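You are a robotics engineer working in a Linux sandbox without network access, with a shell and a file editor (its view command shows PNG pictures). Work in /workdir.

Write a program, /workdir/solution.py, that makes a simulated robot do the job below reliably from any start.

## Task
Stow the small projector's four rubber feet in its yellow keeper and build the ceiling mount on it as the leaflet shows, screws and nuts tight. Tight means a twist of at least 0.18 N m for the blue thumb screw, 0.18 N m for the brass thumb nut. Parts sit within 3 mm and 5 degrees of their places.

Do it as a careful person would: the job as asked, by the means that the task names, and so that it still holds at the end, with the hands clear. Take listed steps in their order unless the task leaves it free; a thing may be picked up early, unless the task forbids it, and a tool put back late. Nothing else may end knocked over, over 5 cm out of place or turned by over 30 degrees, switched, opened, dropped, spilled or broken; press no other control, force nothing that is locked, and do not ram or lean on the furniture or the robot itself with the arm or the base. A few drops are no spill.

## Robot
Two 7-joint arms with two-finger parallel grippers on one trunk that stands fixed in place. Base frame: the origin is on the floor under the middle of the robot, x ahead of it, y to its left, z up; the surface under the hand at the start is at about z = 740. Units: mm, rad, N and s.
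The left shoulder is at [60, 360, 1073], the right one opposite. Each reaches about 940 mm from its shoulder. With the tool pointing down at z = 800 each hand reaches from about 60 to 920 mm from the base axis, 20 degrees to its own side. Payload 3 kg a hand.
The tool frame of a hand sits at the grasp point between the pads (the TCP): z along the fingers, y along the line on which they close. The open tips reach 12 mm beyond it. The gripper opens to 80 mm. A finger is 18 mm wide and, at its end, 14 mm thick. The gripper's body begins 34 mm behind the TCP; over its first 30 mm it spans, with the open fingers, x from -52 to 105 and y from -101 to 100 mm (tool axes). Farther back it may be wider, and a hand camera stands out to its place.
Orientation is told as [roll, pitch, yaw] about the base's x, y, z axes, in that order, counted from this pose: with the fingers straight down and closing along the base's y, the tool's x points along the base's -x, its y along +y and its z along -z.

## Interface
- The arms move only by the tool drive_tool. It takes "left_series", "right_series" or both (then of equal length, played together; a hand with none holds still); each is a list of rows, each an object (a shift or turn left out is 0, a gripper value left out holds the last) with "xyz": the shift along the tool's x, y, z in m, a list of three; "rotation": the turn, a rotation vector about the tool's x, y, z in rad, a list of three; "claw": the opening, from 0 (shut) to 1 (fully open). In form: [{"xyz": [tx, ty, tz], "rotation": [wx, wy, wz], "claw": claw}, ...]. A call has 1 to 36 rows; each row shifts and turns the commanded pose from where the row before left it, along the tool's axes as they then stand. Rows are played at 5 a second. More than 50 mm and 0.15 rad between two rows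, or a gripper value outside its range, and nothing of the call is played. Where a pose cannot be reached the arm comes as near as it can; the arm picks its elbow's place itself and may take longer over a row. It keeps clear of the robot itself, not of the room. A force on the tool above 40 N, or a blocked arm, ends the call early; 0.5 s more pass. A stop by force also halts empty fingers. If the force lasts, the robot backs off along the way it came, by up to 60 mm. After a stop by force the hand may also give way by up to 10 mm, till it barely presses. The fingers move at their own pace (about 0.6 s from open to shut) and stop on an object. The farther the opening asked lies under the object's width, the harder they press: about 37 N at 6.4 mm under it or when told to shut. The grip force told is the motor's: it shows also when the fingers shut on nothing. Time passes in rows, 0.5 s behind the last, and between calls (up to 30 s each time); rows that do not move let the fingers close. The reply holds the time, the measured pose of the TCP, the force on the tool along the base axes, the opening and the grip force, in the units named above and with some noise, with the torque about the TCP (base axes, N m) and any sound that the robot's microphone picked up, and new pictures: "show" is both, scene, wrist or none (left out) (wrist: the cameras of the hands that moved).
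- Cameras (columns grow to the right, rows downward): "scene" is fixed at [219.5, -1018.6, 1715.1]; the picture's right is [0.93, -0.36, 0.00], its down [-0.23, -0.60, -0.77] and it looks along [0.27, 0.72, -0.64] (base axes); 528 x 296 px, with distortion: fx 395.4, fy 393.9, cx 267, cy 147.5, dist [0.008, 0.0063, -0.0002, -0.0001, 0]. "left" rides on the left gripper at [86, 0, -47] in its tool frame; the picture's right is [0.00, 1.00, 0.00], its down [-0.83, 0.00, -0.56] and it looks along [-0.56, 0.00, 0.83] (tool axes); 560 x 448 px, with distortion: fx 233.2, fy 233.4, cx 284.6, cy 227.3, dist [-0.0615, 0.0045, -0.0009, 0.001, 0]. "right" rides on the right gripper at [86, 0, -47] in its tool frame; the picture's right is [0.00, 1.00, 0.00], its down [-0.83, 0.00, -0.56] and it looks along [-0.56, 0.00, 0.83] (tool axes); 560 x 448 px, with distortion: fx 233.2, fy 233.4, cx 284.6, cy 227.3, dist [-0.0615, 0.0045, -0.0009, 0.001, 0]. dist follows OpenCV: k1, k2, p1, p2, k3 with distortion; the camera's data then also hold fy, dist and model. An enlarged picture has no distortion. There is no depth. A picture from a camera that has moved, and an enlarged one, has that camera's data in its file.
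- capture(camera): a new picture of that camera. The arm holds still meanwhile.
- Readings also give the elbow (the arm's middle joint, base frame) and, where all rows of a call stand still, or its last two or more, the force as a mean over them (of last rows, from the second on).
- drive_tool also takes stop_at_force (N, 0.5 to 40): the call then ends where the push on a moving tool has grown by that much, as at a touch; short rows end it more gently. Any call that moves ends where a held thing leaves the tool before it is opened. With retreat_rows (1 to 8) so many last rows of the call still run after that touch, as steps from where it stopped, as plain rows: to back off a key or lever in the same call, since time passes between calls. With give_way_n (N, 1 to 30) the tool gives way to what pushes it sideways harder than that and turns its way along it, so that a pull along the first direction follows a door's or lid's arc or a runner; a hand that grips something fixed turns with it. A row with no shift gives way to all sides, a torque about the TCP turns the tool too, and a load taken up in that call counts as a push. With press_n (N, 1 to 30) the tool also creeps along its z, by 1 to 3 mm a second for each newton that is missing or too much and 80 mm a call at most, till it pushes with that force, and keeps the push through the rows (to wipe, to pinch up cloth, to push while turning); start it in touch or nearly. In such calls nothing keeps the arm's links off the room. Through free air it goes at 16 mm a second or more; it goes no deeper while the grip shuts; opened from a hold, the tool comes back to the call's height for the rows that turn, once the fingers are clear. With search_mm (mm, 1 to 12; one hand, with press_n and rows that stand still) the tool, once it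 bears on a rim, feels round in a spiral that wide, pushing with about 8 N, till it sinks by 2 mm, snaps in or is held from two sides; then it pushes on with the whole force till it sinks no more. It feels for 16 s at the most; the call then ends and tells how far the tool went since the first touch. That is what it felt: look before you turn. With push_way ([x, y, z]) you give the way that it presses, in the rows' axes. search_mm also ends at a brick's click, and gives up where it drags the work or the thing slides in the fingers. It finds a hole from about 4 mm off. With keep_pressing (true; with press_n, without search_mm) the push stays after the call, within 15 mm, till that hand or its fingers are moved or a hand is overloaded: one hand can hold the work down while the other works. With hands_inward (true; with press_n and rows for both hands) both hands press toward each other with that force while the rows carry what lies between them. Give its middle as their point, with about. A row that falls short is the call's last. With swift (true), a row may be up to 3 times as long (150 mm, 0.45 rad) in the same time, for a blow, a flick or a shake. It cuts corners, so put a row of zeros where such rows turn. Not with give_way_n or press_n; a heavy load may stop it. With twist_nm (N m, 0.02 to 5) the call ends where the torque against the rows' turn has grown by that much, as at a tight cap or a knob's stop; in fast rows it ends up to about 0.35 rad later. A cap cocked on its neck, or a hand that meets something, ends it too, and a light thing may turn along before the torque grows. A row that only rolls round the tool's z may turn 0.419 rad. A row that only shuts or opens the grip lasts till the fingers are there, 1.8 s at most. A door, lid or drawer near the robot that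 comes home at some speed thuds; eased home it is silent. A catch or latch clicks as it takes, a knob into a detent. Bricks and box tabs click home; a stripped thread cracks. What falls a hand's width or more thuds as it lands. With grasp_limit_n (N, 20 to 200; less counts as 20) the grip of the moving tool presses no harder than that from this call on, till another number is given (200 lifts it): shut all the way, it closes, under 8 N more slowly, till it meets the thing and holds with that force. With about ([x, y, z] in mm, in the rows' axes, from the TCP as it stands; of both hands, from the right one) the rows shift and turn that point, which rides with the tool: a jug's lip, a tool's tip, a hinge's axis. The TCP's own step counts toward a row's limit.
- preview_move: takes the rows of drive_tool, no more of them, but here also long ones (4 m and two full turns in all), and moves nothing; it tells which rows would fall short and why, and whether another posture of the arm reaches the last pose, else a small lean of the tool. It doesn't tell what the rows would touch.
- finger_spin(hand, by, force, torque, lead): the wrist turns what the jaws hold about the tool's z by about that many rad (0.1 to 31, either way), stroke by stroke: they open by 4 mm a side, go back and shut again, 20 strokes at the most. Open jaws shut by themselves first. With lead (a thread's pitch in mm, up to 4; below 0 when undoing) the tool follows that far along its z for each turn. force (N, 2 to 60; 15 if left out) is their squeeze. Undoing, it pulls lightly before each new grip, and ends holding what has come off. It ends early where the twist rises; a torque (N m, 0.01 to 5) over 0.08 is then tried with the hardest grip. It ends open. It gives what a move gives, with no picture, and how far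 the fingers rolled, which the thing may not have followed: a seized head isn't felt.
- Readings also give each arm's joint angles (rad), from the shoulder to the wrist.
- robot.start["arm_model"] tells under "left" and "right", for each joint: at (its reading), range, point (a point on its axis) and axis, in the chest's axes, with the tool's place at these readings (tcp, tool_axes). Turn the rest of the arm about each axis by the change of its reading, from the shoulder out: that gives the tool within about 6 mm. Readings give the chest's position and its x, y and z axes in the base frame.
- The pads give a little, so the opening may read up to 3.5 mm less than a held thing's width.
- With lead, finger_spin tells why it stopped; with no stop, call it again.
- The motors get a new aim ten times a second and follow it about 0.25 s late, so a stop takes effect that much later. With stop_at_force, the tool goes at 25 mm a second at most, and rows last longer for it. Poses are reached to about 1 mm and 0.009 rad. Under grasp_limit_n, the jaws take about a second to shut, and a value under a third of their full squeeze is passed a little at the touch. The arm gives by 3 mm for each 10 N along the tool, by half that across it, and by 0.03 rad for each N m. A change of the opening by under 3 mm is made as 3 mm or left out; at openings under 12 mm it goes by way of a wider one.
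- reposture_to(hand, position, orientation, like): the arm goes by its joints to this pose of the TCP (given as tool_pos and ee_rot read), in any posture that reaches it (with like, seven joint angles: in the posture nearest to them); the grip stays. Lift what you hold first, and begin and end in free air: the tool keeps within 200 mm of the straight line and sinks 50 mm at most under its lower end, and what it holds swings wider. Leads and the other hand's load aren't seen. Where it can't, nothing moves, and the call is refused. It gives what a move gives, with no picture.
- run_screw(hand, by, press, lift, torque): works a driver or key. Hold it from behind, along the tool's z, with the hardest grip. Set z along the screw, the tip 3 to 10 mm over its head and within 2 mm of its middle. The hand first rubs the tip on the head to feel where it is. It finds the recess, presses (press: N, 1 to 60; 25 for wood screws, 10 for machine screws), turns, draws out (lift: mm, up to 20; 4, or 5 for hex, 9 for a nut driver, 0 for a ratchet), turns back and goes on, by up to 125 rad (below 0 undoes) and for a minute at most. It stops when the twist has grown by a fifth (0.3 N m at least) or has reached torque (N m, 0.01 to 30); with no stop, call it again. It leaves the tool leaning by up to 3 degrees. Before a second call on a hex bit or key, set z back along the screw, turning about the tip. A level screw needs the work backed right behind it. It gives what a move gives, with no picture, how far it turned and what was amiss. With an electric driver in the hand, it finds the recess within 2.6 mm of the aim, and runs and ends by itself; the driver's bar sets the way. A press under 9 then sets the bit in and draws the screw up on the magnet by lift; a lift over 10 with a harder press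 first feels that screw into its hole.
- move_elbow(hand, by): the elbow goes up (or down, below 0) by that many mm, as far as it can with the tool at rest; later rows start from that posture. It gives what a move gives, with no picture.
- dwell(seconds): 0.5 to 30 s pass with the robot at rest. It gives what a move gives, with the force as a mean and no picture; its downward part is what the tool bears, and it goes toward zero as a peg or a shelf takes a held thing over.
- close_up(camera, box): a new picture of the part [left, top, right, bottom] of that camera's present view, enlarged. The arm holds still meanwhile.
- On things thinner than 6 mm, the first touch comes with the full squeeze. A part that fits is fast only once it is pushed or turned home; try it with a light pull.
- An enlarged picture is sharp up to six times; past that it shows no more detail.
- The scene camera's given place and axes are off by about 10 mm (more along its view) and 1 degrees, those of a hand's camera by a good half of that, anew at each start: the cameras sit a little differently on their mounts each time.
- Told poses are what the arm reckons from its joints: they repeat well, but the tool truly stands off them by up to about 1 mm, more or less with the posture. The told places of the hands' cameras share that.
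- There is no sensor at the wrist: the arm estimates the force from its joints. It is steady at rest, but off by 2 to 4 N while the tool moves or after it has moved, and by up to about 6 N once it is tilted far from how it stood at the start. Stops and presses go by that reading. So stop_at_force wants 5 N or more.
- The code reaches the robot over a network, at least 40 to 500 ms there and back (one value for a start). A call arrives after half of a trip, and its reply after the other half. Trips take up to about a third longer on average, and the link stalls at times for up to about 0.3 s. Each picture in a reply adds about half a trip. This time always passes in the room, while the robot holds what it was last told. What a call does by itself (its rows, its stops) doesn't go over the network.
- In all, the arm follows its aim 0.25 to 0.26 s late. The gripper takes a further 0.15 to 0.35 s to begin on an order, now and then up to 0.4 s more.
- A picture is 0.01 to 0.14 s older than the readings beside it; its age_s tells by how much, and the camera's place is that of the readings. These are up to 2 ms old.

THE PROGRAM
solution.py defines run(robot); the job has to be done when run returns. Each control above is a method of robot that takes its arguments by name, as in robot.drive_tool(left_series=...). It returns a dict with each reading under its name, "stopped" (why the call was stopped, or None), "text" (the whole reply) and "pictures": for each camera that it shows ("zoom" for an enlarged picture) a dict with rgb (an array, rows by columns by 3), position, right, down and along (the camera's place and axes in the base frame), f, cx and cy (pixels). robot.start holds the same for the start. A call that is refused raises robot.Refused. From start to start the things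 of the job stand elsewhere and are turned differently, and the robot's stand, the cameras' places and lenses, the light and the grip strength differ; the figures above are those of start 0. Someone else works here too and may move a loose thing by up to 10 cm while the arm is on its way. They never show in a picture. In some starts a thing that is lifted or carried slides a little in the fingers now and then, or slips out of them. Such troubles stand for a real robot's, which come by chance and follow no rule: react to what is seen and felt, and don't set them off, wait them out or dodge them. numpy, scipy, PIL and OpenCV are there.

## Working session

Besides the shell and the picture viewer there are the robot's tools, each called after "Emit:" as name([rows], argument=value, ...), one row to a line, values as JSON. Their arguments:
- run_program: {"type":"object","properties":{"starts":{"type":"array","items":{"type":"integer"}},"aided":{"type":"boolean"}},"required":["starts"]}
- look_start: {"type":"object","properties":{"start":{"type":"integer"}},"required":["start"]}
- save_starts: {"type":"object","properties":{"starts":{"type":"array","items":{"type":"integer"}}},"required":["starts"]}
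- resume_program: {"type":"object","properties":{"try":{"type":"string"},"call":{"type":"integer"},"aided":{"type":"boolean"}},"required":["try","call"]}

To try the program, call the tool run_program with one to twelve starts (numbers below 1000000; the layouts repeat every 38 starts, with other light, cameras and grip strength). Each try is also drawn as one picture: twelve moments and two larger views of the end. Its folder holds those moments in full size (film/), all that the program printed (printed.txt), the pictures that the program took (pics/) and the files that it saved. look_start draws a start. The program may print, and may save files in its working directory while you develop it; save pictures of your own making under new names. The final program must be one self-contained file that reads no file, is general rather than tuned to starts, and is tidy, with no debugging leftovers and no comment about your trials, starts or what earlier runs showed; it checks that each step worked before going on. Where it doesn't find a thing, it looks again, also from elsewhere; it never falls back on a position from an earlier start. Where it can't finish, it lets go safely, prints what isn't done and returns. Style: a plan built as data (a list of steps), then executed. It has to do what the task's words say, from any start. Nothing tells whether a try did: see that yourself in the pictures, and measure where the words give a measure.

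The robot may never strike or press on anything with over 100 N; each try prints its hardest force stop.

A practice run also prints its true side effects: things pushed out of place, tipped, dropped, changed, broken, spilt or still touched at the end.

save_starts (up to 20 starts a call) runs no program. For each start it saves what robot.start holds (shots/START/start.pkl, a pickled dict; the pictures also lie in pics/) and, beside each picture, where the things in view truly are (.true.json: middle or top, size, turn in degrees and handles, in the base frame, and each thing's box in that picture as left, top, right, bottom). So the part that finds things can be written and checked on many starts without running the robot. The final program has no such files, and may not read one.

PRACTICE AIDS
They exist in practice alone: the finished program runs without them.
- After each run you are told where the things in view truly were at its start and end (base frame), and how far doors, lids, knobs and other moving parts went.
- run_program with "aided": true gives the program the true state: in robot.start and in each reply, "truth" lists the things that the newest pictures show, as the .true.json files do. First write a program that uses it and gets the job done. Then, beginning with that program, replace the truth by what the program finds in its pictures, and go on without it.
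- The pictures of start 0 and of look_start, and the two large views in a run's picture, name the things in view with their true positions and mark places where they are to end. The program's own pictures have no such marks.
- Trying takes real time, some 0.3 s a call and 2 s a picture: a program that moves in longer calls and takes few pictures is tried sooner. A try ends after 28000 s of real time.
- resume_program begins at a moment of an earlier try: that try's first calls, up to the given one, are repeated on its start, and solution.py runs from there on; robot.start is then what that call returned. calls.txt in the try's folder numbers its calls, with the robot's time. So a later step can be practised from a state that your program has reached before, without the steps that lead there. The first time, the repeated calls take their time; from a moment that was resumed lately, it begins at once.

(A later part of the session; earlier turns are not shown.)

```bash
cd /workdir; cat src/f_scene.py src/j_scout.py src/i_plan.py src/l_run.py
```

```text
# ------------------------------------------------------------------------------------------------- scene

Site = namedtuple('Site', 'pose way depth marks')  # where a thing goes, how it goes in and what has to be seen


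class Thing:
    def __init__(self, kind, pose):
        self.kind, self.pose = kind, pose
        self.seat = None  # the seat that it has been put in
        self.remote = False  # whether it has to be fetched before the assembly is in the way
        self.aligned = False  # whether what it clamps there has been centred under it
        self.fast = False  # whether it has been pressed home or screwed tight there

    @property
    def solids(self):
        return self.kind.shape.solids.moved(self.pose)

    @property
    def middle(self):
        return apply(self.pose, self.kind.middle)

    def gap_to(self, other):
        return other.solids.distance(apply(self.pose, self.kind.balls[:, :3])).min()


class Scene:
    """What is known of the things on the table."""

    def __init__(self, table):
        self.table = table
        self.things = []
        self.free = np.zeros((0, 3))  # points of the table that were seen bare, each with the bare radius round it
        self.outline = rectangle(2000, 2000)  # of the table, anticlockwise
        self.unknown = Solids()  # keeps the hands off what has not been found yet

    def all(self, kind):
        return [thing for thing in self.things if thing.kind is kind]

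    def loose(self, kind=None):
        return [thing for thing in self.things if thing.kind.grips and not thing.seat and kind in (None, thing.kind)]

    @property
    def projector(self):
        return self.all(PROJECTOR)[0]

    def missing(self, kind):
        return STOCK[kind] - len(self.all(kind))

    def layer(self, height, near=200.0):
        """The room up to some height over the table, from some distance ahead of the robot on."""
        return block((near, -2000, self.table - 60), (2000, 2000, self.table + height))

    def level(self, pose):
        return frame(np.r_[pose[:2, 3], self.table], rotation(Z, heading(pose)))

    def solids(self, *but):
        return sum((thing.solids for thing in self.things if thing not in but), self.layer(0, -200))

    def over_table(self, points, margin=0.0):
        inside = np.ones(len(points), bool)
        for corner, way in zip(self.outline, unit(np.roll(self.outline, -1, 0) - self.outline)):
            inside &= (points[:, :2] - corner) @ [-way[1], way[0]] > margin
        return inside

    def riders(self):
        """The things that stand on the projector."""
        local = [np.abs(apply(inverse(self.projector.pose), thing.middle) - [0, 0, 140]) for thing in self.things]
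        return [thing for thing, place in zip(self.things, local)
                if (place < [130, 105, 60]).all() and thing.kind is not PROJECTOR]

    def assembly(self):
        """The projector with what has been built onto it, as one model."""
        shape = Shape().include(PROJECTOR.shape)
        for thing in self.things:
            if thing.seat:
                shape.include(thing.kind.shape, inverse(self.projector.pose) @ thing.pose)
        return shape

    def place(self, thing, pose):
        if thing.kind is PROJECTOR:
            for rider in self.riders():
                rider.pose = pose @ inverse(thing.pose) @ rider.pose
        thing.pose = pose

    @contextmanager
    def supposing(self, without, pose=None):
        """For a while, leave out some things and have the projector at another pose."""
        things, poses = self.things, [thing.pose for thing in self.things]
        self.things = [thing for thing in things if thing not in without]
        self.place(self.projector, self.projector.pose if pose is None else pose)
        try:
            yield
        finally:
            self.things = things
            for thing, kept in zip(things, poses):
                thing.pose = kept

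    def anchor(self, seat):
        """The thing that is in a seat (the projector for no seat)."""
        return next((thing for thing in self.things if thing.seat is seat), None) if seat else self.projector

    def site(self, seat):
        """Where a seat is now, going by the things that bear its marks."""
        base = self.projector.pose
        marks = np.array([apply(closest(self.anchor(by).pose @ by.kind.turns @ inverse(by.pose), base)
                                if by and self.anchor(by) else base, point) for by, point in seat.marks])
        planned = apply(base, [point for _, point in seat.marks])
        twist = angle_about(Z, planned[-1] - planned[0], marks[-1] - marks[0]) if len(marks) > 1 else 0.0
        change = frame(marks.mean(0)) @ turn(Z, twist) @ frame(-planned.mean(0)) @ base
        return Site(change @ seat.pose, change[:3, :3] @ seat.way, seat.depth, marks)

    def sits(self, thing, seat):
        """Whether a thing is in a seat; one that is not fast yet may stand out by the tight stretch."""
        site, spare = self.site(seat), 0 if thing.fast else 1.3 * seat.tight
        off = thing.middle - apply(site.pose, thing.kind.middle)
        return (-3 < -off @ site.way < 2.2 + spare + seat.pitch and np.linalg.norm(np.cross(off, site.way)) < (4.0 if spare else 2.8)
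                and twist_between(thing.kind, thing.pose, site.pose) < rad(20 if spare else 4.5))

    def intruders(self, seat):
        """The loose things that are in a seat or on the way into it."""
        site = self.site(seat)
        way_in = carried(frame(-np.outer(np.linspace(0, site.depth + 8, 8), site.way)) @ site.pose, seat.kind.balls)
        return [thing for thing in self.loose() if thing.solids.room(way_in, 2).min() < 2]


# ------------------------------------------------------------------------------------------------- scout

TABLE = 740.0
TALL, LOW = 272.0, 110.0  # the heights of the leaflet and of all else on the table
STATIONS = [(470, 280, 0), (745, 200, 0), (745, 130, 180), (640, 330, -90), (610, 110, 70)]  # x, y outward, degrees

# How far a thing may be from where it is thought to be: along and about x, y and z.
LYING = (3, 3, 0.7, 0.03, 0.03, 0.05)
LEVEL = (1.5, 1.5, 0.5, 0.0005, 0.0005, 0.004)
SHOVED = (5, 5, 0.5, 0.0005, 0.0005, 0.05)
GOING_IN = (0.7, 0.7, 2.0, 0.03, 0.03, 0.03)
SEATED = (0.7, 0.7, 0.2, 0.0005, 0.0005, 0.004)
TILTED = (1.5, 1.5, 1.0, 0.015, 0.015, 0.015)
HELD = (0.8, 0.3, 1.2, 0.015, 0.025, 0.015)


class Scout:
    """Moves the hands about, finds the things on the table and keeps track of them."""

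    def __init__(self, robot):
        readings = dict(robot.start)
        self.hands = [Hand(robot, side, readings) for side in ('left', 'right')]
        self.scene = Scene(TABLE)
        self.planner = Planner(self.scene, self.hands)
        self.random = np.random.default_rng(0)

    # getting about

    def travel(self, hand, joints):
        """Park the other hand and go to a posture."""
        for other in self.hands:
            if other is not hand and np.abs(other.joints - other.home).max() > 0.5:
                self.follow_path(other, other.home)
        self.follow_path(hand, joints)

    def follow_path(self, hand, joints, tries=4):
        for way in self.planner.paths(hand, joints):
            start = hand.joints
            try:
                for posture in way:
                    hand.reposture(posture)
                return
            except Blocked:
                if np.abs(hand.joints - start).max() > 0.02:
                    if tries:
                        return self.follow_path(hand, joints, tries - 1)
                    break
        raise Blocked(f'the {hand.side} arm finds no clear path')

    def visit(self, hand, postures):
        """Yields at each of the postures that there is a clear path to."""
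        for joints in postures:
            try:
                self.travel(hand, joints)
            except Blocked:
                continue
            yield

    def tour(self, stray):
        """Views of the whole table, hand by hand, from stations that stray by some mm and degrees from the usual."""
        views = {}
        for hand, outward in zip(self.hands, (1, -1)):
            stations = (STATIONS + stray * self.random.uniform(-1, 1, (len(STATIONS), 3))) * [1, outward, outward]
            tools = frame(np.c_[stations[:, :2], np.full(len(stations), TABLE + 310)], rotation(Z, rad(stations[:, 2])) @ DOWN)
            postures, costs = hand.arm.postures(tools)
            postures = sorted(postures[np.isfinite(costs)], key=lambda joints: joints[6])
            views[hand] = [view for _ in self.visit(hand, postures) for view in hand.panorama()]
        return views

    def circle_round(self, point, radius, distances, count, hand=None):
        """Views of a ball from sides that are as unlike as can be, by the nearest empty hand if none is given."""
        hand = hand or min(self.hands, key=lambda each: np.linalg.norm(point - each.arm.shoulder) + 400 * bool(each.load))
        postures = self.planner.viewpoints(hand, point, distances, count, self.scene.layer(LOW))
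        views = []
        for _ in self.visit(hand, postures):
            hand.call('dwell', seconds=0.5)
            views.append(hand.look(point, radius))
        return [view for view in views if view]

    # finding

    def survey(self, stray):
        """Find the projector, calibrate both cameras on its keeper, then find all else."""
        scene = self.scene
        scene.things, scene.unknown = [], scene.layer(TALL)
        tour = self.tour(stray)
        views = sum(tour.values(), [])
        self.calibrate_on(find_projector(views, scene, self.random), tour)
        map_table(views, scene)
        scene.things += [Thing(FOOT, scene.projector.pose @ shift(x, y, SOCKET_FLOOR)) for x, y in SOCKETS]
        hints = {kind: self.collect(kind, views, REGION) for kind in STOCK}
        if not scene.missing(LEAFLET):
            scene.unknown = Solids()
        for kind in STOCK:
            self.search(kind, hints[kind], tours=1 if kind.grips else 0)
        scene.unknown = Solids()

    def calibrate_on(self, pose, tour):
        """Correct the cameras' mounts and the tour's views, given the projector's rough pose."""
        scene = self.scene
        behind = min(PROJECTOR.shape.solids.moved(pose).bounds()[1][:, 0].max(), 800)
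        scene.unknown = scene.layer(LOW) + scene.layer(TALL, behind)
        poses = []
        for hand in self.hands[::-1]:
            views = self.circle_round(apply(pose, KEEPER.middle), 85, (190, 320), 7, hand)
            correction, found, agreed = calibrate(KEEPER.shape, pose, views) if len(views) > 3 else (None, None, 0)
            if agreed < 4:
                raise Setback(f'the {hand.side} camera could not be calibrated')
            hand.mount = hand.mount @ correction
            for view in tour[hand]:
                view.pose = view.pose @ correction
            poses.append(found)
        if apart(*poses)[0] > 5:
            raise Setback('the hands do not agree on where the projector is')
        pose = between(*poses, 0.5)
        scene.table = pose[2, 3]
        scene.things = [Thing(PROJECTOR, scene.level(pose))]

    def collect(self, kind, views, region):
        """Add the missing things of a kind that the views show; gives the places where one may be but isn't sure."""
        scene, hints = self.scene, []
        if scene.missing(kind) and views:
            for merit, thing in find(kind, scene.missing(kind), views, scene, region, self.random):
                if merit > kind.proof and scene.missing(kind):
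                    scene.things.append(thing)
                else:
                    hints.append(thing.middle)
        return hints

    def look_about(self, kind, point, radius):
        """Take stock of what lies round a point; gives the places where a missing thing of a kind may be."""
        scene, radius = self.scene, radius + kind.radius
        views = self.circle_round(point, radius, (np.clip(2.2 * radius, 220, 340),), 4)
        near = [thing for thing in scene.things if thing.solids.distance(point[None])[0] < radius and not thing.seat
                and thing.kind not in (PROJECTOR, LEAFLET) and all(thing is not hand.load for hand in self.hands)]
        gone = [thing for thing in near if self.refit(thing, views, 5.0, LYING if thing.kind.grips else SHOVED) is False]
        scene.things = [thing for thing in scene.things if thing not in gone]
        for other in {thing.kind: None for thing in gone if thing.kind is not kind}:
            self.collect(other, views, point[:2] + [[-radius - other.radius], [radius + other.radius]])
        return self.collect(kind, views, point[:2] + [[-radius], [radius]])

    def search(self, kind, hints=(), tours=2):
        """Look closely at the hinted places, then all over the table, until nothing of a kind is missing."""
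        for left in range(tours, -1, -1):
            for point in hints[:3]:
                if self.scene.missing(kind):
                    self.look_about(kind, point, 40)
            if not self.scene.missing(kind) or not left:
                return
            hints = self.collect(kind, sum(self.tour(40).values(), []), REGION)

    def refind(self, thing):
        """Look for a thing that is no longer where it was thought to be; the projector may have taken it along."""
        scene = self.scene
        if thing is scene.projector or thing in scene.riders():
            if self.locate_projector() > 3 or thing is scene.projector:
                return
        if thing in scene.things:
            scene.things.remove(thing)
        floor = scene.table + (DECK if thing.gap_to(scene.projector) < 70 and thing.middle[2] > scene.table + DECK else 15)
        self.search(thing.kind, self.look_about(thing.kind, np.r_[thing.middle[:2], floor], 115))

    def locate_projector(self):
        """Find the projector anew, keeping off all places where it may be; tells how far it has gone."""
        scene, projector = self.scene, self.scene.projector
        before = projector.pose
        top = max(thing.solids.bounds()[1][:, 2].max() for thing in [projector] + scene.riders())
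        scene.unknown = cylinder(270, 0, top - scene.table, before)
        try:
            for again in (False, True, True):
                views = sum(self.tour(40).values(), []) if again else self.circle_round(projector.middle + 35 * Z, 210, (340,), 4)
                poses = []
                with suppress(Setback):
                    poses = find_projector(views, scene, self.random) @ frame(np.outer([0, -25, 25], X))
                if self.refit(projector, views, 14.0, SHOVED, poses):
                    return np.linalg.norm(apply(projector.pose, OUTPOSTS) - apply(before, OUTPOSTS), axis=1).max()
        finally:
            scene.unknown = Solids()
        raise Lost(projector, 'is not to be found')

    # measuring

    def refit(self, thing, views, search, spread, others=(), axes=np.eye(3)):
        """Measure a thing anew, near its pose or some other ones: True if it is there, False if not, None if unclear."""
        scene, views = self.scene, [view for view in views if view]
        shape, blockers = thing.kind.shape, scene.solids(thing)
        if thing is scene.projector:
            scene.place(thing, scene.level(thing.pose))
            shape, blockers = scene.assembly(), scene.solids(thing, *(part for part in scene.things if part.seat))

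        def sought(pose):
            for radius, reach in [(search, 5.0), (4.0, 2.5), (0.0, 1.0)] if search > 10 else [(search, 1.0)]:
                result = fit(shape, pose, views, spread, blockers, radius, reach, axes=axes)
                pose = result.pose
            return result

        found = fit(shape, thing.pose, views, spread, blockers, 0.0, 1.2, axes=axes)
        for poses, margin in (([thing.pose], 1.0), (others, 1.3)):
            if found.support < 0.75 and len(poses):
                best = max(map(sought, poses), key=evidence)
                found = best if evidence(best) > max(margin * evidence(found), evidence(found)) else found
        if found.count >= 15 and found.support >= thing.kind.proof - 0.12:
            scene.place(thing, found.pose)
            return True
        return False if found.count >= 40 and found.support < 0.3 else None

    def sight(self, hand, thing, search):
        if not self.refit(thing, [hand.look(thing.middle, thing.kind.radius + search)], search, LYING):
            raise Lost(thing)

    def measure_projector(self, hand, points):
        """Measure the projector as it is built so far, round some points on it; gives the close views of these."""
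        views = [hand.look(point, 26) for point in points]
        if not self.refit(self.scene.projector, views + [hand.look(np.mean(points, 0), 90)], 4.0, LEVEL):
            raise Lost(self.scene.projector)
        return views

    def measure_site(self, hand, seat):
        """Measure where a seat is, by the projector and by what shows of the things that bear its marks."""
        for view, (by, _) in zip(self.measure_projector(hand, self.scene.site(seat).marks), seat.marks):
            if by and self.scene.anchor(by):
                self.refit(self.scene.anchor(by), [view], 2.0, SEATED)
        return self.scene.site(seat)

    def measure_hold(self, hand):
        """Make sure that the load is still in the jaws, and measure how it lies there."""
        thing = hand.load
        if hand.empty:
            raise Lost(thing, 'has left the jaws')
        pivot = hand.pose @ shift(z=PAD_MIDDLE)
        swung = pivot @ turn(Y, rad([-8, 8, -18, 18, -30, 30])) @ inverse(pivot) @ thing.pose
        swung = [] if thing.kind.round and head_on(inverse(hand.hold)) else swung
        if self.refit(thing, [hand.look(thing.middle, thing.kind.radius + 6)], 4.0, HELD, swung, hand.pose[:3, :3]):
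            hand.hold = inverse(hand.pose) @ thing.pose

    def measure_seated(self, hand, thing, seat):
        """Look at a thing that has been put in a seat, and note whether it sits there."""
        site = self.measure_site(hand, seat)
        goal = site.pose
        thing.pose = goal @ shift(z=0 if thing.fast else seat.tight)
        views = [hand.look(thing.middle, thing.kind.radius + 8)]
        leaning = thing.pose @ SPINS[::4] @ turn(X, rad(13)) @ inverse(SPINS[::4]) if seat.tight else ()
        if not self.refit(thing, views, 5.0, GOING_IN, leaning, goal[:3, :3]):
            raise Lost(thing)
        thing.fast = thing.fast and self.scene.sits(thing, seat)
        if not self.scene.sits(thing, seat):
            thing.seat = None
            raise Lost(thing, 'does not sit in its place')
        thing.seat = seat
        if thing.fast or not seat.tight:
            thing.pose = goal
        if not seat.tight:
            self.refit(thing, views, 2.0, SEATED, axes=goal[:3, :3])

    def offset_under(self, hand, arm, screw):
        """How far an arm's hole lies beside the socket of a screw."""
        scene = self.scene
        views = self.measure_projector(hand, [screw.pose[:3, 3]])
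        socket, pose = scene.projector.pose @ screw.seat.pose, arm.pose
        hole = inverse(arm.seat.pose) @ screw.seat.pose
        found = max((fit(ARM.shape, pose, [view for view in views if view], TILTED, scene.solids(arm), search, 2.0)
                     for search in (0.0, 4.0)), key=evidence)
        return abs((inverse(socket) @ found.pose @ hole)[0, 3])

# -------------------------------------------------------------------------------------------------- plan

@dataclass(eq=False)
class Seat:
    """The place of one part, in the projector's frame."""
    name: str
    kind: Kind
    pose: np.ndarray
    marks: list  # what the part goes into or onto: each a seat (None for the projector itself) and a point
    depth: float  # how far it goes in
    way: tuple = (0, 0, -1)
    tight: float = 0.0  # the last stretch of the depth, which takes pressing or, with a pitch, turning
    pitch: float = 0.0
    slack: float = 2.0  # how much earlier it may come to a stop
    slide: float = 0.0  # the stretch before the tight one that it slides by itself
    clamps: 'Seat' = None


Step = namedtuple('Step', 'action seat', defaults=[None])


def build_plan():
    feet = [Seat(f'rubber foot {k + 1} in the keeper', FOOT, shift(x, y, RING_FLOOR), [(None, (x, y, 88))], 5.8,
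                 tight=3.0, slack=1.5) for k, (x, y) in enumerate(RINGS)]
    spacers = [Seat(f'spacer {k + 1} in its socket', SPACER, shift(x, y, SOCKET_FLOOR), [(None, (x, y, 94))], 5.0, slack=2.5)
               for k, (x, y) in enumerate(SOCKETS)]
    bores = [(spacer, (x, y, 107.5)) for spacer, (x, y) in zip(spacers, SOCKETS)]
    arms = [Seat(f'arm {k + 1} on its spacers', ARM, half @ shift(STUD_X, 0, ARM_TOP), bores[2 * k:2 * k + 2], 2.5, slack=1.5)
            for k, half in enumerate(HALVES)]
    screws = [Seat(f'thumb screw {k + 1} in its socket', SCREW, shift(x, y, ARM_TOP), [bores[k]], 21.5, tight=3.2, pitch=0.8,
                   slide=7.0, clamps=arms[k // 2]) for k, (x, y) in enumerate(SOCKETS)]
    studs = [(arm, (x, 0, 120)) for arm, x in zip(arms, (STUD_X, -STUD_X))]
    disc = Seat('the disc on the studs', DISC, shift(z=DISC_TOP), studs, 15.5, slack=2.5)
    nuts = [Seat(f'thumb nut {k + 1} on its stud', NUT, shift(*stud[1][:2], DISC_TOP), [stud], 12.5, tight=6.0, pitch=1.0,
                 slack=3.5) for k, stud in enumerate(studs)]
    cheeks = [(disc, (0, y, DISC_TOP + PIN_HEIGHT)) for y in (-CHEEK, CHEEK)]
    post = Seat('the drop post in the clevis', POST, shift(z=DISC_TOP), cheeks, 45.5, slack=2.5)
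    pin = Seat('the locking pin through the post', PIN, frame(cheeks[0][1], rotation(X, np.pi / 2)), cheeks, 46.0, (0, 1, 0))
    return ([Step('find_things'), Step('draw_near')]
            + [Step(action, foot) for foot in feet for action in ('place', 'press')]
            + [Step('gather')] + [Step('place', seat) for seat in spacers + arms + screws]
            + [Step(action, screw) for action in ('align', 'tighten') for screw in screws]
            + [Step('place', seat) for seat in [disc] + nuts]
            + [Step('tighten', nut) for nut in nuts]
            + [Step('place', post), Step('place', pin), Step('inspect')])


def run(robot):
    plan = build_plan()
    worker = Worker(robot, [step.seat for step in plan if step.action == 'place'])
    try:
        worker.execute(plan)
    except Setback as setback:
        print(f'Giving up: {setback}.')
    worker.withdraw()
    for step in plan:
        if not worker.is_done(step):
            print('Not done:', step.action.replace('_', ' '), step.seat.name if step.seat else '')
```

```bash
cd /workdir; cat dev/x5.py; cat dev/h.py; cat dev/build.sh; cat dev/from.sh; tail -20 runs/036_start2/log.txt; cat runs/036_start2/printed.txt | tail
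```

```text
def HOOK(w,k,plan):
    if LOG.get('x'): return
    LOG['x']=1; thing=w.scene.anchor(plan[32].seat); G=[g for g in NUT.grips if g.square]; poses=frame(w.scene.site(thing.seat).pose[:3,3])@SPINS
    def P(*a): print('X',*a,loud=True)
    for hi in (1,0):
        h=w.hands[hi]; c=w.planner.chances(G,poses,w.scene.solids(thing)); c=np.max([np.roll(c,k,1) for k in range(-3,4)],0)[hi]; v,g=np.unravel_index(c.argmin(),c.shape)
        P(h.side,'cost',c.min(0),'g',g); grip=G[0]._replace(tool=G[0].tool@turn(Z,-STROKE/2)); w.hover_over(h,poses[v],grip); w.measure_seated(h,thing,thing.seat)
        T0=frame(thing.pose[:3,3],poses[v][:3,:3])@grip.tool; w.close_in(h,T0,thing)
        def yaw():
            h.look(thing.middle,14); t=[t for t in h.readings['truth'] if 'nut' in t['name']]; t=min(t,key=lambda t:np.linalg.norm(np.array(t['centre'])-thing.middle)); return t['yaw']
        def stroke(a,n=3,T=T0,about=0,**o):
            h.move(T,step=3); h.jaws(0); gf=h.reading('grip_force'); ab=dict(about=[about,0,0]) if about else {}
            h.play([{'rotation':[0,0,a/n]}]*n,**ab,**o); h.aim=h.pose; tq=-h.reading('ft_torque')@h.pose[:3,2]; h.jaws(grip.opening); h.move(T); return gf,tq
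        def test(name,**k):
            stroke(-1.25,T=T0@turn(Z,1.25)); y=[yaw()]; r=[]
            for i in range(3): r.append(stroke(1.25,**k)); y.append(yaw())
            P(name,y,'grip %.1f'%r[-1][0],'tq',np.array(r)[:,1])
        P('start',yaw()); test('base')
        if hi==0: w.back_off(h); break
        test('slow',n=25); test('swift',n=1 if 0 else 3,swift=True); test('back3.5',T=T0@shift(z=-2.5)); test('back6',T=T0@shift(z=-5)); test('back9',T=T0@shift(z=-8)); test('deep',T=T0@shift(z=1.5))
        test('xoff',T=T0@shift(x=5),about=-5,n=10)
        h.jaws(grip.opening,grasp_limit_n=20); test('20N'); h.jaws(grip.opening,grasp_limit_n=100); test('100N'); h.jaws(grip.opening,grasp_limit_n=200); test('base')
        for tq in (.1,.18,.3):
            stroke(-1.25,T=T0@turn(Z,1.25)); h.move(T0); y=yaw(); r=h.call('finger_spin',hand=h.side,by=1.3,force=60,torque=tq); h.aim=h.pose; P('spin',tq,y,yaw(),r['stopped'],r['fingers rolled']); h.move(T0); h.jaws(grip.opening); stroke(1.25)
        A=[]
        for i in range(4):
            stroke(1.25); stroke(-1.0,T=T0@turn(Z,1.25)); h.move(T0@turn(Z,-.1)); y=yaw(); h.jaws(0); a=[]
            for j in range(10): h.play([{'rotation':[0,0,.15]}]); a.append(-h.reading('ft_torque')@h.pose[:3,2])
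            h.aim=h.pose; h.jaws(grip.opening); A.append(a); P('ramp',y,yaw(),np.array(a))
        P('mean',np.mean(A,0)); h.move(T0); w.back_off(h)
    raise Enough()
SEATS=lambda plan:[s.seat for s in plan if s.action=='place']
import pickle,time,os,glob,traceback,sys
np.set_printoptions(precision=2,suppress=True,linewidth=170)
LOG=dict(n=0,calls=0,f=0,s=0); EVENTS=[]; WK=[]
KINDS={k.name:k for k in list(globals().values()) if isinstance(k,Kind)}
_print=print; _out=open('log.txt','w')
def print(*a,loud=False):
    _print(*a,file=_out,flush=True)
    if loud: _print(*a,flush=True)
def slim(v): return dict(jpg=cv2.imencode('.jpg',v.rgb,[1,95,cv2.IMWRITE_JPEG_SAMPLING_FACTOR,cv2.IMWRITE_JPEG_SAMPLING_FACTOR_444])[1],f=v.focal,cx=v.centre[0],cy=v.centre[1],pose=v.pose,hand=(v.hand.poses,v.hand.sizes),wood=v.wood)
_refit=Scout.refit; _fit=fit; LAST=[]
def fit(*a,**k):
    r=_fit(*a,**k); LAST.append(r); del LAST[:-50]; return r
def refit(self,thing,views,*a,**k):
    old=thing.pose; del LAST[:]; ok=_refit(self,thing,views,*a,**k); LOG['n']+=1; P=thing.kind is PROJECTOR; b=self.scene.solids(thing,*[t for t in self.scene.things if t.seat and P])
    best=max(LAST,key=evidence) if LAST else Fit(old,0,0,0); d=apply(best.pose,thing.kind.middle)-apply(old,thing.kind.middle); who=sys._getframe(1).f_code.co_name
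    print('  fit#%d %s %s %s sup %s n %d d'%(LOG['n'],who,thing.kind.name,{True:'ok',False:'FAIL',None:'UNCLEAR'}[ok],'/'.join(dict.fromkeys('%.2f'%f.support for f in (LAST[0],best))),best.count),d,'rot %.1f'%np.degrees(twist_between(thing.kind,old,best.pose)))
    os.makedirs('fits',exist_ok=True)
    pickle.dump(dict(parts=[(t.kind.name,inverse(thing.pose)@t.pose) for t in self.scene.things if t.seat and P],kind=thing.kind.name,old=old,new=best.pose,views=[slim(v) for v in views if v][:6],blockers=(b.poses,b.sizes),a=a,k=k,who=who,ok=ok),open('fits/%d.pkl'%LOG['n'],'wb'))
    return ok
Scout.refit=refit
def dump(sc): return dict(table=sc.table,free=sc.free,outline=sc.outline,things=[(t.kind.name,t.pose,t.seat and t.seat.name,t.fast+2*t.aligned) for t in sc.things])
_find=find; SEEN={}
def find(kind,count,views,scene,region,random):
    t=time.process_time(); r=_find(kind,count,views,scene,region,random); LOG['f']+=1; os.makedirs('finds',exist_ok=True)
    if SEEN.get('v') is not views[0]: SEEN.update(v=views[0],n=LOG['f']); pickle.dump([slim(v) for v in views],open('finds/v%d.pkl'%LOG['f'],'wb'))
    pickle.dump(dict(kind=kind.name,count=count,views=SEEN['n'],scene=dump(scene),region=region,found=[(m,t.pose) for m,t in r]),open('finds/%d.pkl'%LOG['f'],'wb'))
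    print('  find#%d %s x%d %dv %.0fs'%(LOG['f'],kind.name,count,len(views),time.process_time()-t),' '.join('%.2f(%d,%d,%d %d°)'%(m,*t.middle,np.degrees(np.arccos(np.clip(t.pose[2,2],-1,1)))) for m,t in r[:count+1])); return r
_cal=calibrate
def calibrate(*a):
    r=_cal(*a); print('  calibrated',len(a[2]),r[2],to_twist(r[0])*[1,1,1,57,57,57],r[1][:3,3],'%.2f'%np.degrees(heading(r[1]))); return r
_call=Hand.call
def call(self,control,**a):
    try: r=_call(self,control,**a); LOG['calls']+=1
    except Setback as e:
        print('   REFUSED after %d'%LOG['calls'],e,self.side,self.joints,'->',np.array(a.get('like',0))); raise
    if r.get('stopped') and 'as much as was asked' not in r['stopped'] and control!='finger_spin': print('   [%d %s STOP: %s]'%(LOG['calls'],control,r['stopped'][:200]),self.reading('ft_force'))
    T=[l for l in r['text'].split('\n') if not l.startswith(('left_','right_','chest','t:','stopped','stops so far'))]
    if control=='finger_spin': print('   spin[%d] %.1f rad z %.2f'%(LOG['calls'],r['fingers rolled'],self.pose[2,3]),self.reading('ft_force'),r['stopped'],' | '.join(l for l in T if not l.startswith(('fingers','strokes'))))
    elif 'search_mm' in a or 'ound' in ' '.join(T): print('   TEXT[%d]'%LOG['calls'],' | '.join(T)[:400])
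    elif 'press_n' in a: print('   pressed z %.2f'%self.pose[2,3],self.reading('ft_force'))
    return r
Hand.call=call
def snapshot(w): return dict(readings={k:v for k,v in w.hands[0].readings.items() if k!='pictures'},mounts=[x.mount for x in w.hands],**dump(w.scene),shunned=list(w.planner.shunned),
    loads=[h.load and h.load in w.scene.things and (w.scene.things.index(h.load),tuple(h.grip),h.hold) for h in w.hands])
_dropped=Worker.dropped
def dropped(self):
    e=sys.exc_info()[1]
    if e:
        LOG['s']+=1; pickle.dump(snapshot(self),open('sb%d.pkl'%LOG['s'],'wb')); where=[f.name for f in traceback.extract_tb(e.__traceback__) if f.name not in('execute','perform','wrapped','trying','work_on')]
        print(' SETBACK sb%d call %d: %s'%(LOG['s'],LOG['calls'],e),'@','>'.join(where)); EVENTS.append('%d:%s'%(LOG.get('k',0),str(e).replace('the ','')[:60]))
    return _dropped(self)
Worker.dropped=dropped
def wrap_method(cls,name,before=None,after=None):
    f=getattr(cls,name)
    def wrapped(self,*a,**k):
        if before: before(self,*a,**k)
        r=f(self,*a,**k)
        if after: after(self,r,*a,**k)
        return r
    setattr(cls,name,wrapped)
lean=lambda p:int(np.degrees(np.arccos(np.clip(-p[2,2],-1,1))))
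def b_perform(w,m,seat=None):
    if isinstance(m,Pull): print(' PULL',m.hand.side,m.poses[0][:3,3],'->',m.poses[-1][:3,3],'%.0f deg'%np.degrees(apart(m.poses[0],m.poses[-1])[1]),'cpu %.0f'%time.process_time()); EVENTS.append('pull')
    else: print(' transfer',m.thing.kind.name,m.hand.side,m.thing.middle.round(),'->',m.site.pose[:3,3].round(),'final' if m.final else 'STOP','lean',[lean(p@m.grip.tool) for p in (m.source,m.site.pose)],'w',m.grip.width,'SPARE'*m.grip.spare,'cpu %.0f'%time.process_time())
wrap_method(Worker,'perform',b_perform)
wrap_method(Worker,'grasp',None,lambda w,r,h,g,t:print('   gap',h.gap))
wrap_method(Worker,'lower',None,lambda w,r,h,s:print('   lowered','touch' if r else 'NO TOUCH',(h.load.pose[:3,3]-s.pose[:3,3]),h.reading('ft_force')))
wrap_method(Scout,'locate_projector',None,lambda w,r:print('   projector moved by %.1f'%r))
TW=[]
SUB=[]
def a_stroke(h,r,thing,angle,shut,feed=0):
    if shut: SUB.append(r)
    elif SUB: TW.append('%s%d/%d'%('*'*(len(SUB)>1),100*np.mean(SUB),100*r)); del SUB[:]
wrap_method(Hand,'roll',None,a_stroke)
wrap_method(Scout,'offset_under',None,lambda w,r,*a:print('   arm offset %.2f'%r))
def a_back(w,h):
    if TW: print('   strokes',len(TW),*TW,h.reading('ft_force')); del TW[:]
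wrap_method(Worker,'back_off',a_back)
_sits=Scene.sits
def sits(sc,t,seat):
    r=_sits(sc,t,seat); s=sc.site(seat); off=t.middle-apply(s.pose,t.kind.middle); m='   sits %s out %.2f aside %.2f angle %.1f'%(bool(r),-off@s.way,np.linalg.norm(np.cross(off,s.way)),np.degrees(twist_between(t.kind,t.pose,s.pose)))
    if m!=LOG.get('m'): print(m)
    LOG['m']=m; return r
Scene.sits=sits
def save(w,k):
    h=w.hands[0]; h.call('dwell',seconds=0.5);
    st=dict(k=k,log=dict(LOG),model=h.readings['arm_model'],**snapshot(w)); st['log']['pics']={s:p for s,p in LOG['pics'].items() if s!='scene'}
    pickle.dump(st,open('ck%d.pkl'%k,'wb'))
    print('== checkpoint step',k,'call',LOG['calls'],'t',h.readings['t'],'cpu %.0f'%time.process_time())
def rebuild(w,st,plan):
    sc=w.scene; sc.table,sc.free,sc.outline=st['table'],st['free'],st['outline']; sc.things=[]
    for n,p,s,f in st['things']:
        t=Thing(KINDS[n],p); t.seat=next((x.seat for x in plan if x.seat and x.seat.name==s),None); t.fast=bool(f&1); t.aligned=f>1; sc.things.append(t)
    for x,m in zip(w.hands,st['mounts']): x.mount=m
def restore(robot,plan):
    if robot.start['t']<1: LOG['pics']=robot.start['pictures']; return Worker(robot,SEATS(plan))
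    st=pickle.load(open(open('/workdir/dev/from.txt').read().strip(),'rb')); LOG.update(st['log']); robot.start['arm_model']=st['model']; robot.start['pictures']=LOG['pics']; w=Worker(robot,SEATS(plan))
    rebuild(w,st,plan); w.finished={s for s in plan[:st['k']] if not s.seat}; w.sunk.update({x.seat:x.seat.tight for x in w.scene.things if x.fast}); return w
LASTSTEP=99; HOOK=None; MAXTRIES=12; MAXEVENTS=16
class Enough(Exception): pass
def run(robot):
    plan=build_plan(); w=restore(robot,plan); WK.append(w)
    def b_step(w,step):
        k=plan.index(step)
        if k!=LOG.get('k'):
            LOG['k']=k
            if k and not w.held and not os.path.exists('ck%d.pkl'%k): save(w,k)
            if k>=LASTSTEP: raise Enough()
            print('STEP',k,step.action,step.seat.name if step.seat else '')
        if HOOK: HOOK(w,k,plan)
        if w.tries[step]>MAXTRIES or len(EVENTS)>MAXEVENTS: raise Enough()
    LOG.pop('k',None)
    for a in {s.action for s in plan}: wrap_method(Worker,a,b_step)
    try:
        try: w.execute(plan); end='DONE'
        except Setback as e: end='GAVE UP at %d: %s'%(LOG['k'],e)
        except Enough: end='ENOUGH at %s'%LOG['k']
        w.withdraw()
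    except Exception as e: end='CRASH at %s %r'%(LOG.get('k'),e); print(traceback.format_exc())
    print(end,'t %.0f cpu %.0f'%(w.hands[0].readings['t'],time.process_time()),'|',' | '.join(EVENTS[:8]),'(%d events)'%len(EVENTS),loud=True)
#!/bin/bash
cd /workdir; cat src/*.py $(for e in "$@"; do echo dev/$e.py; done) > solution.py; python -c "import ast;ast.parse(open('solution.py').read())" && wc -l solution.py
#!/bin/bash
# from.sh RUN K : choose checkpoint for resume_program, prints call no.
d=$(ls -d /workdir/runs/$1*|head -1); echo $d/ck$2.pkl > /workdir/dev/from.txt; grep "checkpoint step $2 " $d/log.txt
    try: w.execute(plan); end='DONE'
         ~~~~~~~~~^^^^^^
  File "solution.py", line 2214, in execute
    elif getattr(self, step.action)(step):
         ~~~~~~~~~~~~~~~~~~~~~~~~~~^^^^^^
  File "solution.py", line 2593, in wrapped
    if before: before(self,*a,**k)
               ~~~~~~^^^^^^^^^^^^^
  File "solution.py", line 2647, in b_step
    if HOOK: HOOK(w,k,plan)
             ~~~~^^^^^^^^^^
  File "solution.py", line 2675, in HOOK
    P('start',yaw()); test('base')
              ~~~^^
  File "solution.py", line 2667, in yaw
    h.look(thing.middle,14); t=[t for t in h.readings['truth'] if 'nut' in t['name']]; t=min(t,key=lambda t:np.linalg.norm(np.array(t['centre'])-thing.middle)); return t['yaw']
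                                                                                         ~~~^^^^^^^^^^^^^^^^^^^^^^^^^^^^^^^^^^^^^^^^^^^^^^^^^^^^^^^^^^^^^^^^^^^
ValueError: min() iterable argument is empty

CRASH at 33 ValueError('min() iterable argument is empty') t 1459 cpu 5 |  (0 events)
X right cost [0.82 0.71 0.87] g 1
CRASH at 33 ValueError('min() iterable argument is empty') t 1459 cpu 5 |  (0 events)
```

```bash
cd /workdir; sed -n 150,271p src/b_models.py; sed -n 128,150p src/h_planner.py
```

```text
def grips(centre, width, angles, backs=(0,), cost=0.0, about=FIXED, square=True):
    """Grips that close along y on a centre: they lean about y by the angles and may be drawn back a little."""
    return [Grip(frame(centre) @ spun @ turn(Y, rad(angle)) @ frame(axes=DOWN) @ shift(z=-PAD_MIDDLE - back), width, width + 9,
                 cost + (back / 8) ** 2, square and angle == 0) for spun in about for angle in angles for back in backs]


def head_on(tool):
    """Whether the camera looks along a turned part that the tool holds, so that its tilt doesn't show."""
    return tool[2, :3] @ TO_LENS > 0.92


class Kind:
    """What all things of one sort share: shape, colour, symmetries, grips and the ways to lie.

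    leans: how it rests on a level surface; tilts: how else it may be found; painted: the heights between which it
    has its colour; holds: the grips to try (a kind without any stands level on the table); spares: more grips, only
    to get it out of an awkward place.
    """

    def __init__(self, name, shape, colour, turns=FIXED, holds=(), leans=((Y, 0),), tilts=(), painted=(-99, 130), spares=()):
        self.name, self.shape, self.colour, self.turns = name, shape, colour, turns
        self.round = len(turns) > 2
        self.grips = [grip._replace(cost=grip.cost + 3 * (self.round and head_on(grip.tool))) for grip in self.fitting(holds)]
        self.spares = self.fitting(self.varied([*holds, *spares], 1500)) if holds else []
        self.proof = 0.62 if holds else 0.5  # the merit from which a find counts
        corners = shape.solids.hulls().reshape(-1, 3)
        self.middle = (corners.min(0) + corners.max(0)) / 2
        self.radius = np.linalg.norm(corners - self.middle, axis=1).max()
        self.rests = [self.resting(turn(axis, rad(angle))) for axis, angle in leans]
        leans = np.array([turn(axis, rad(angle)) for axis, angle in [*leans, *tilts]])
        self.attitudes = (SPINS[:, None] @ leans).reshape(-1, 4, 4)
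        low, high = corners.min(0), corners.max(0)
        margin, count = 6 + self.radius / 20, int(np.clip(2 * self.radius, 60, 240))
        points = np.random.default_rng(0).uniform(low - margin, high + margin, (30000, 3))
        distance = shape.solids.distance(points)
        skin = np.vstack([shape.edges[::1 + len(shape.edges) // 80, :3], points[np.abs(distance + 0.3) < 0.3][:30]])
        self.balls = np.c_[skin, np.zeros(len(skin))]
        distance = np.maximum(distance, np.maximum(painted[0] - points[:, 2], points[:, 2] - painted[1]))
        self.inner = points[distance < -0.4][:count]  # points that have its colour, and points around it that don't
        if high[2] - low[2] < 50 and not self.round:
            points[:, 2] = np.median(self.inner[:, 2])
            distance = shape.solids.distance(points)
        self.outer = points[(distance > 3) & (distance < margin)][:count]

    def fitting(self, holds):
        """The grips in which the open hand is clear of the thing itself."""
        spheres = [carried(grip.tool[None], np.vstack([PALM, finger_balls(grip.opening)])) for grip in holds]
        return list(compress(holds, self.shape.solids.room(np.vstack(spheres), 2) > 1)) if holds else []

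    def varied(self, holds, count):
        """Grips near the given ones: off the pads' middle, leaning a little otherwise, and with the jaws less open."""
        random, pad = np.random.default_rng(0), shift(z=PAD_MIDDLE)
        jogs = random.uniform(-1, 1, (count, 7)) * [5.5, 0, 1, 0, 0.15, 0, 0.13 * self.round]
        return [Grip(turn(Z, jog[6]) @ grip.tool @ pad @ from_twist(jog[:6]) @ inverse(pad), grip.width, grip.width + 5,
                     grip.cost + 1 + (jog[0] / 6) ** 2, spare=True) for grip, jog in zip(cycle(holds), jogs)]

    def resting(self, lean):
        """The leaning pose that has the middle over the origin and the lowest point at height zero."""
        x, y, _ = apply(lean, self.middle)
        return shift(-x, -y, -self.shape.solids.moved(lean).bounds()[0][:, 2].min()) @ lean


AROUND, BACKWARDS = range(-135, 136, 15), range(150, 211, 15)
ANY_SIDE = ((Y, 0), (Y, 90), (Y, 180))
PROPPED = ((Y, 45), (Y, 135))
QUARTER = turn(Z, [np.pi / 2])


def end_grips(low, high, backs):
    """Grips on the two ends of a turned part, to get it out of a narrow place."""
    return grips((0, 0, (low + high) / 2), high - low, [0], backs, 0.5, turn(X, [np.pi / 2, -np.pi / 2]), square=False)


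FOOT = Kind('rubber foot', foot_shape(), 'dark', SPINS,
            grips((0, 0, 11.5), 16.4, AROUND, (2, 4.5, 7.5)) + end_grips(0, 16.8, (2.5, 6)), ANY_SIDE[:2])
SPACER = Kind('spacer', spacer_shape(), 'white', SPINS,
              grips((0, 0, 11), 16.7, AROUND, (2, 4.5, 7.5)) + end_grips(0, 18.6, (2.5, 6)), ANY_SIDE, PROPPED,
              spares=grips((0, 0, 6), 16.7, [*AROUND, *BACKWARDS], (2, 7.5)))
SCREW = Kind('thumb screw', screw_shape(), 'blue', SPINS,
             grips((0, 0, 13), 25.8, AROUND, (0, 3, 6)) + end_grips(-22.3, 19, (0, 3.5)),
             ANY_SIDE[1:], ((Y, 0), (Y, 70), (Y, 110)), (7, 19),
             grips((0, 0, 13), 25.8, BACKWARDS, (3, 6)) + grips((0, 0, -15), 4.5, [*AROUND, *BACKWARDS], (2, 5, 7), 0.5))
NUT = Kind('thumb nut', nut_shape(), 'yellow', SPINS,
           grips((0, 0, 10.5), 26.4, AROUND, (1, 3.5, 6)) + end_grips(0, 15.9, (1, 5, 9)), ANY_SIDE, PROPPED,
           spares=grips((0, 0, 10.5), 26.4, BACKWARDS, (3.5, 6)))
PIN = Kind('locking pin', pin_shape(), 'red', SPINS, grips((0, 0, 15), 16.0, AROUND, (0, 3, 6)),
           ((Y, 82.6),), ((Y, 90),), (0, 30), grips((0, 0, -15), 7.1, AROUND, (4, 7), 0.5))
ARM = Kind('mount arm', arm_shape(), 'white', FIXED,
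           grips((0, 0, 9), 5.9, [0], [1.5], about=SPINS) + grips((0, 0, 12.5), 5.9, [-20, 20], cost=0.3, about=SPINS[::2])
           + grips((0, 0, 13.8), 5.9, [-40, 40], cost=0.8, about=SPINS[::2]),
           ((Y, 18.6),), ((Y, 0), (X, 10), (X, -10)), (-3, 0))
DISC = Kind('mount disc', disc_shape(), 'white', HALVES,
            grips((0, 0, 30), 37.2, range(-60, 61, 10))
            + grips((0, 17.1, 24), 37.0, range(-60, 61, 15), cost=1.5, about=QUARTER)
            + grips((0, -17.1, 24), 37.0, range(-60, 61, 15), cost=1.5, about=QUARTER))
POST = Kind('drop post', post_shape(), 'white', HALVES,
            grips((0, 0, 81), 50.0, range(-30, 31, 10)) + grips((24, 0, 82.5), 50.0, range(30, 136, 15), cost=0.3)
            + grips((-24, 0, 82.5), 50.0, range(-135, -29, 15), cost=0.3)
            + grips((0, 0, 60), 29.6, [-120, -105, -90, -75, -60, 60, 75, 90, 105, 120], [6], 0.2, QUARTER),
            ((Y, 0), (X, 82.4), (Y, 68.6)), ((X, 36), (Y, 36), (Y, 180)),
            spares=[grip for z in (12, 35, 55) for grip in grips((0, 0, z), 29.6, [*AROUND, *BACKWARDS], (0, 6), 0.5, SPINS[:7:6])]
            + grips((0, 0, 82.5), 51.0, range(-24, 25, 8), about=turn(X, rad([-35, -29, -22, -14, 14, 22, 29, 35]))))
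PROJECTOR = Kind('projector', projector_shape(), 'dark', painted=(70, 80))
KEEPER = Kind('keeper', keeper_shape(), 'yellow')
SCREW_TRAY = Kind('screw tray', screw_tray_shape(), 'grey')
ARM_TRAY = Kind('arm tray', arm_tray_shape(), 'grey', HALVES)
STAND = Kind('post stand', stand_shape(), 'grey', HALVES)
LEAFLET = Kind('leaflet', leaflet_shape(), 'white')
STOCK = {LEAFLET: 1, DISC: 1, ARM: 2, POST: 1, SCREW_TRAY: 1, ARM_TRAY: 1, STAND: 1, PIN: 1, SCREW: 4, NUT: 2, SPACER: 4,
         FOOT: 4}


# For dragging the projector: grips on each of its sockets, and points all round its sides.
SOCKET_GRIPS = [grips((x, y, 91), 28.5, [0], about=SPINS[::2]) + grips((x, y, 94), 28.5, [-40, -20, 20, 40], about=SPINS[::2])
                for x, y in SOCKETS]
# For centring an arm's end round its spacer: grips across each of its legs.
LEG_GRIPS = {side: grips((27.3, 44.7 * side, -1.5), 23.0, [-20, 0, 20], [4.5], about=turn(Z, side * np.arctan2(72, 44)) @ HALVES)
             for side in (-1, 1)}
LABEL = block((-42, -18, PLATEAU), (42, 18, PLATEAU + 10))
FLANKS = Shape(10.0).box((-130, -105, 4), (130, 105, 76), 14).box((37, -127, 4), (107, -105, 40)).edges[:, :4] * [1, 1, 1, 0]
        covered = solids.room(carried(frame(np.outer([0.3, 0.6, 1], LIFT * Z)) @ thing.pose, kind.balls), 0).min() < -1
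        best = np.array([each.min(1).ravel() for each in costs])
        for _ in range(120):
            total, legs = cheapest_route(best, bool(site))
            transfers = []
            for first, last, choice in legs:
                k, g = divmod(choice, len(grips))
                turns = [costs[node][k, :, g].argmin() for node in (first, last)]
                source, target, final = poses[first][turns[0]], poses[last][turns[1]], bool(site) and last == 1
                end = site._replace(pose=target) if final else Site(target, -Z, 2.0, [])
                transfers.append(Transfer(thing, self.hands[k], grips[g], source, end, final))
                flaw = self.flaw(transfers[-1], held=bool(holder) and first == 0)
                if flaw is not None:
                    node = (first, last)[flaw]
                    costs[node][k, turns[flaw], g] = np.inf
                    best[node, choice] = costs[node][k, :, g].min()
                    break
            else:
                return [(total + 6 * covered, transfers[0])] if legs else []
        return []

    def flaw(self, transfer, held):
        """Which end of a transfer (0 or 1) the hand cannot come up to, if any."""
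```

```bash
cd /workdir; ls runs/036_start2/ runs/036_start2/pics | head -40; grep -n "strokes" runs/035_start*/log.txt | cut -c1-900
```

```text
runs/036_start2/:
calls.txt
ck33.pkl
film
film.png
fits
log.txt
pics
printed.txt
solution.py

runs/036_start2/pics:
1158_zoom.json
1158_zoom.png
1159_zoom.json
1159_zoom.png
1160_zoom.json
1160_zoom.png
1163_zoom.json
1163_zoom.png
runs/035_start2/log.txt:298:   strokes 23 20/-6 *0/0 -8/2 0/0 23/1 *-1/4 -5/11 -1/3 4/6 4/-9 7/0 -12/-9 -7/17 -7/7 -2/3 -11/-6 14/3 3/-1 -19/-6 4/-7 24/-10 *40/19 *30/-7 [ 0.1  1.  -4.7]
runs/035_start2/log.txt:309:   strokes 23 12/-3 *3/-7 -9/4 -15/-8 -9/-22 -1/3 4/2 -8/-1 4/-15 11/-2 *-1/-3 9/-19 *1/-8 9/-5 *-5/-9 7/-3 *-5/-8 1/4 9/-9 *7/13 22/7 *23/10 *24/15 [-1.2 -0.4 -2.4]
runs/035_start2/log.txt:320:   strokes 23 24/3 *1/-5 10/-5 9/-10 *2/-5 0/0 5/9 14/-11 *2/-18 -3/11 -3/0 -7/9 17/13 *-6/7 5/-5 -1/1 6/-9 -2/-6 17/0 *0/0 31/0 *28/15 *31/-21 [ 0.  -0.5 -0.9]
runs/035_start2/log.txt:331:   strokes 23 12/-6 *6/13 10/0 -5/8 6/1 9/13 8/6 7/2 1/11 4/7 5/0 -1/14 6/-2 18/5 *3/6 0/9 6/1 1/5 5/11 5/3 26/14 *29/7 *32/9 [0.5 0.2 0.9]
runs/035_start2/log.txt:392:   strokes 34 -5/-12 2/-14 -3/1 3/-2 -7/-7 -3/-10 5/3 8/15 -4/-10 6/14 3/9 -3/-3 -28/0 -5/13 -10/-12 -2/-24 5/-2 0/4 4/-3 -3/16 5/-11 -4/-22 -4/-3 1/6 -6/-12 -23/4 11/-4 *0/-13 -5/-21 7/-15 30/7 *9/3 *18/-4 *12/-3 [ 0.7 -0.9  0.4]
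runs/035_start2/log.txt:403:   strokes 44 16/-20 *-8/6 2/-15 -3/-4 -6/-14 18/5 *1/0 8/-2 *1/15 6/-1 7/14 1/6 2/18 -2/8 2/-3 -13/2 5/-3 -11/16 -3/7 -8/0 2/6 -6/6 1/-4 -2/-6 0/0 -10/1 -15/-15 -10/-6 12/-2 *-1/0 -7/-1 -7/-13 0/-16 2/0 -7/8 -11/-3 16/-11 *9/2 2/-13 -1/-11 29/-31 *13/6 *18/-14 *9/-13 [-0.5 -1.5 -2.3]
runs/035_start2/log.txt:412:   strokes 8 8/0 17/5 *13/7 -3/-14 17/1 *12/-10 *17/0 *13/-16 [ 1.7 -1.6 -3.3]
runs/035_start3/log.txt:318:   strokes 23 17/6 *6/-2 8/6 18/5 *6/16 14/2 1/12 15/8 22/9 *5/8 30/4 *4/21 19/4 *8/0 5/0 8/13 4/18 12/7 19/1 9/-1 50/-8 *39/9 *50/2 [ 1.5  1.2 -1.2]
runs/035_start3/log.txt:329:   strokes 22 30/25 *7/2 -5/12 11/3 1/12 21/-4 *11/11 10/10 0/13 4/4 -6/-2 9/19 4/11 5/19 20/22 11/7 15/23 15/-13 2/-4 30/6 *37/-5 *48/-1 [ 0.9 -0.4 -0.8]
runs/035_start3/log.txt:340:   strokes 23 26/11 *13/14 7/10 7/6 4/1 7/18 7/-1 13/5 10/1 14/13 -3/6 15/-1 10/20 5/0 -6/19 2/20 10/7 -1/13 22/17 *12/13 78/8 *65/8 *75/-2 [ 1.   1.6 -1.3]
runs/035_start3/log.txt:351:   strokes 23 0/15 1/5 14/6 -5/1 18/24 23/5 *5/14 15/26 13/5 0/1 9/25 9/5 14/-2 -11/10 18/14 13/1 10/17 33/11 *3/4 11/21 64/17 *48/0 *45/2 [ 1.3  1.1 -0.6]
runs/035_start3/log.txt:411:   strokes 34 10/0 33/15 *13/17 10/10 4/17 16/16 5/10 -3/4 0/10 -3/12 14/4 15/19 1/3 16/3 8/3 10/14 12/0 3/3 -5/21 9/6 7/7 16/-8 4/0 -2/18 12/16 7/3 9/4 11/-1 4/4 15/0 15/5 22/7 *25/7 *34/16 [ 1.5  0.4 -1. ]
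runs/035_start3/log.txt:422:   strokes 33 5/4 5/0 14/3 *7/-8 -6/11 2/-3 10/1 22/20 *4/6 5/28 12/3 -10/-7 4/-4 6/12 11/4 18/7 *9/3 -8/0 20/-4 *4/21 14/6 14/1 6/9 25/16 *5/12 1/1 11/21 11/15 21/16 *5/-5 19/2 *32/0 *29/1 [2.4 1.  1.1]
runs/035_start6/log.txt:330:   strokes 21 -4/-10 -4/-12 -4/6 5/-4 0/-1 -8/-3 -3/-14 -8/-17 2/-7 -13/-1 -9/-12 -3/-9 -10/-19 -11/-4 -12/-15 -1/-10 2/-10 -11/-14 -2/-7 11/-5 *38/-4 [0.  0.3 0.4]
runs/035_start6/log.txt:338:   strokes 3 *48/-5 *40/-3 *45/14 [0.8 0.3 0.2]
runs/035_start6/log.txt:349:   strokes 23 9/11 -2/-4 1/-2 5/2 1/3 2/2 7/0 -4/2 -2/7 7/9 6/6 22/-8 *3/-2 2/11 10/0 -5/1 -5/6 5/-2 15/3 *6/-8 30/-1 *40/4 *40/7 [ 1.  -0.9  0.4]
runs/035_start6/log.txt:360:   strokes 23 16/10 6/16 18/7 10/0 14/-5 9/-6 5/1 7/9 -1/1 -9/1 5/-6 7/5 17/1 *1/7 9/-3 0/1 4/17 8/-6 0/3 6/0 26/-1 *43/10 *41/3 [ 1.2 -0.3 -0.4]
runs/035_start6/log.txt:370:   strokes 3 51/8 *38/20 *49/7 [ 0.5  0.3 -0.3]
runs/035_start6/log.txt:381:   strokes 22 0/10 9/7 -1/-6 7/3 1/2 -5/8 -3/7 8/10 5/9 15/0 16/9 -1/19 2/6 8/6 -4/12 7/6 12/9 6/10 -3/7 30/-4 *43/0 *36/12 [ 0.5 -0.3 -0.3]
runs/035_start6/log.txt:443:   strokes 33 1/-3 0/2 7/0 11/4 16/17 *6/6 6/9 1/2 1/-7 15/8 10/16 9/7 9/0 1/15 -4/2 16/10 -5/-2 12/-3 10/14 3/1 0/3 13/3 3/1 15/8 7/0 1/1 5/4 6/14 10/8 16/20 30/1 *24/4 *30/3 [ 0.4 -0.6  0.5]
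runs/035_start6/log.txt:454:   strokes 33 7/0 7/11 6/3 -4/10 2/2 10/10 10/-2 -4/20 -5/5 7/14 8/17 7/5 0/1 22/2 *7/6 -9/12 -4/10 0/1 0/14 3/7 2/5 3/3 7/6 7/4 15/3 -6/-2 0/-2 2/0 10/9 26/13 *25/9 *22/6 *30/-5 [ 1.1 -0.5  0. ]
```

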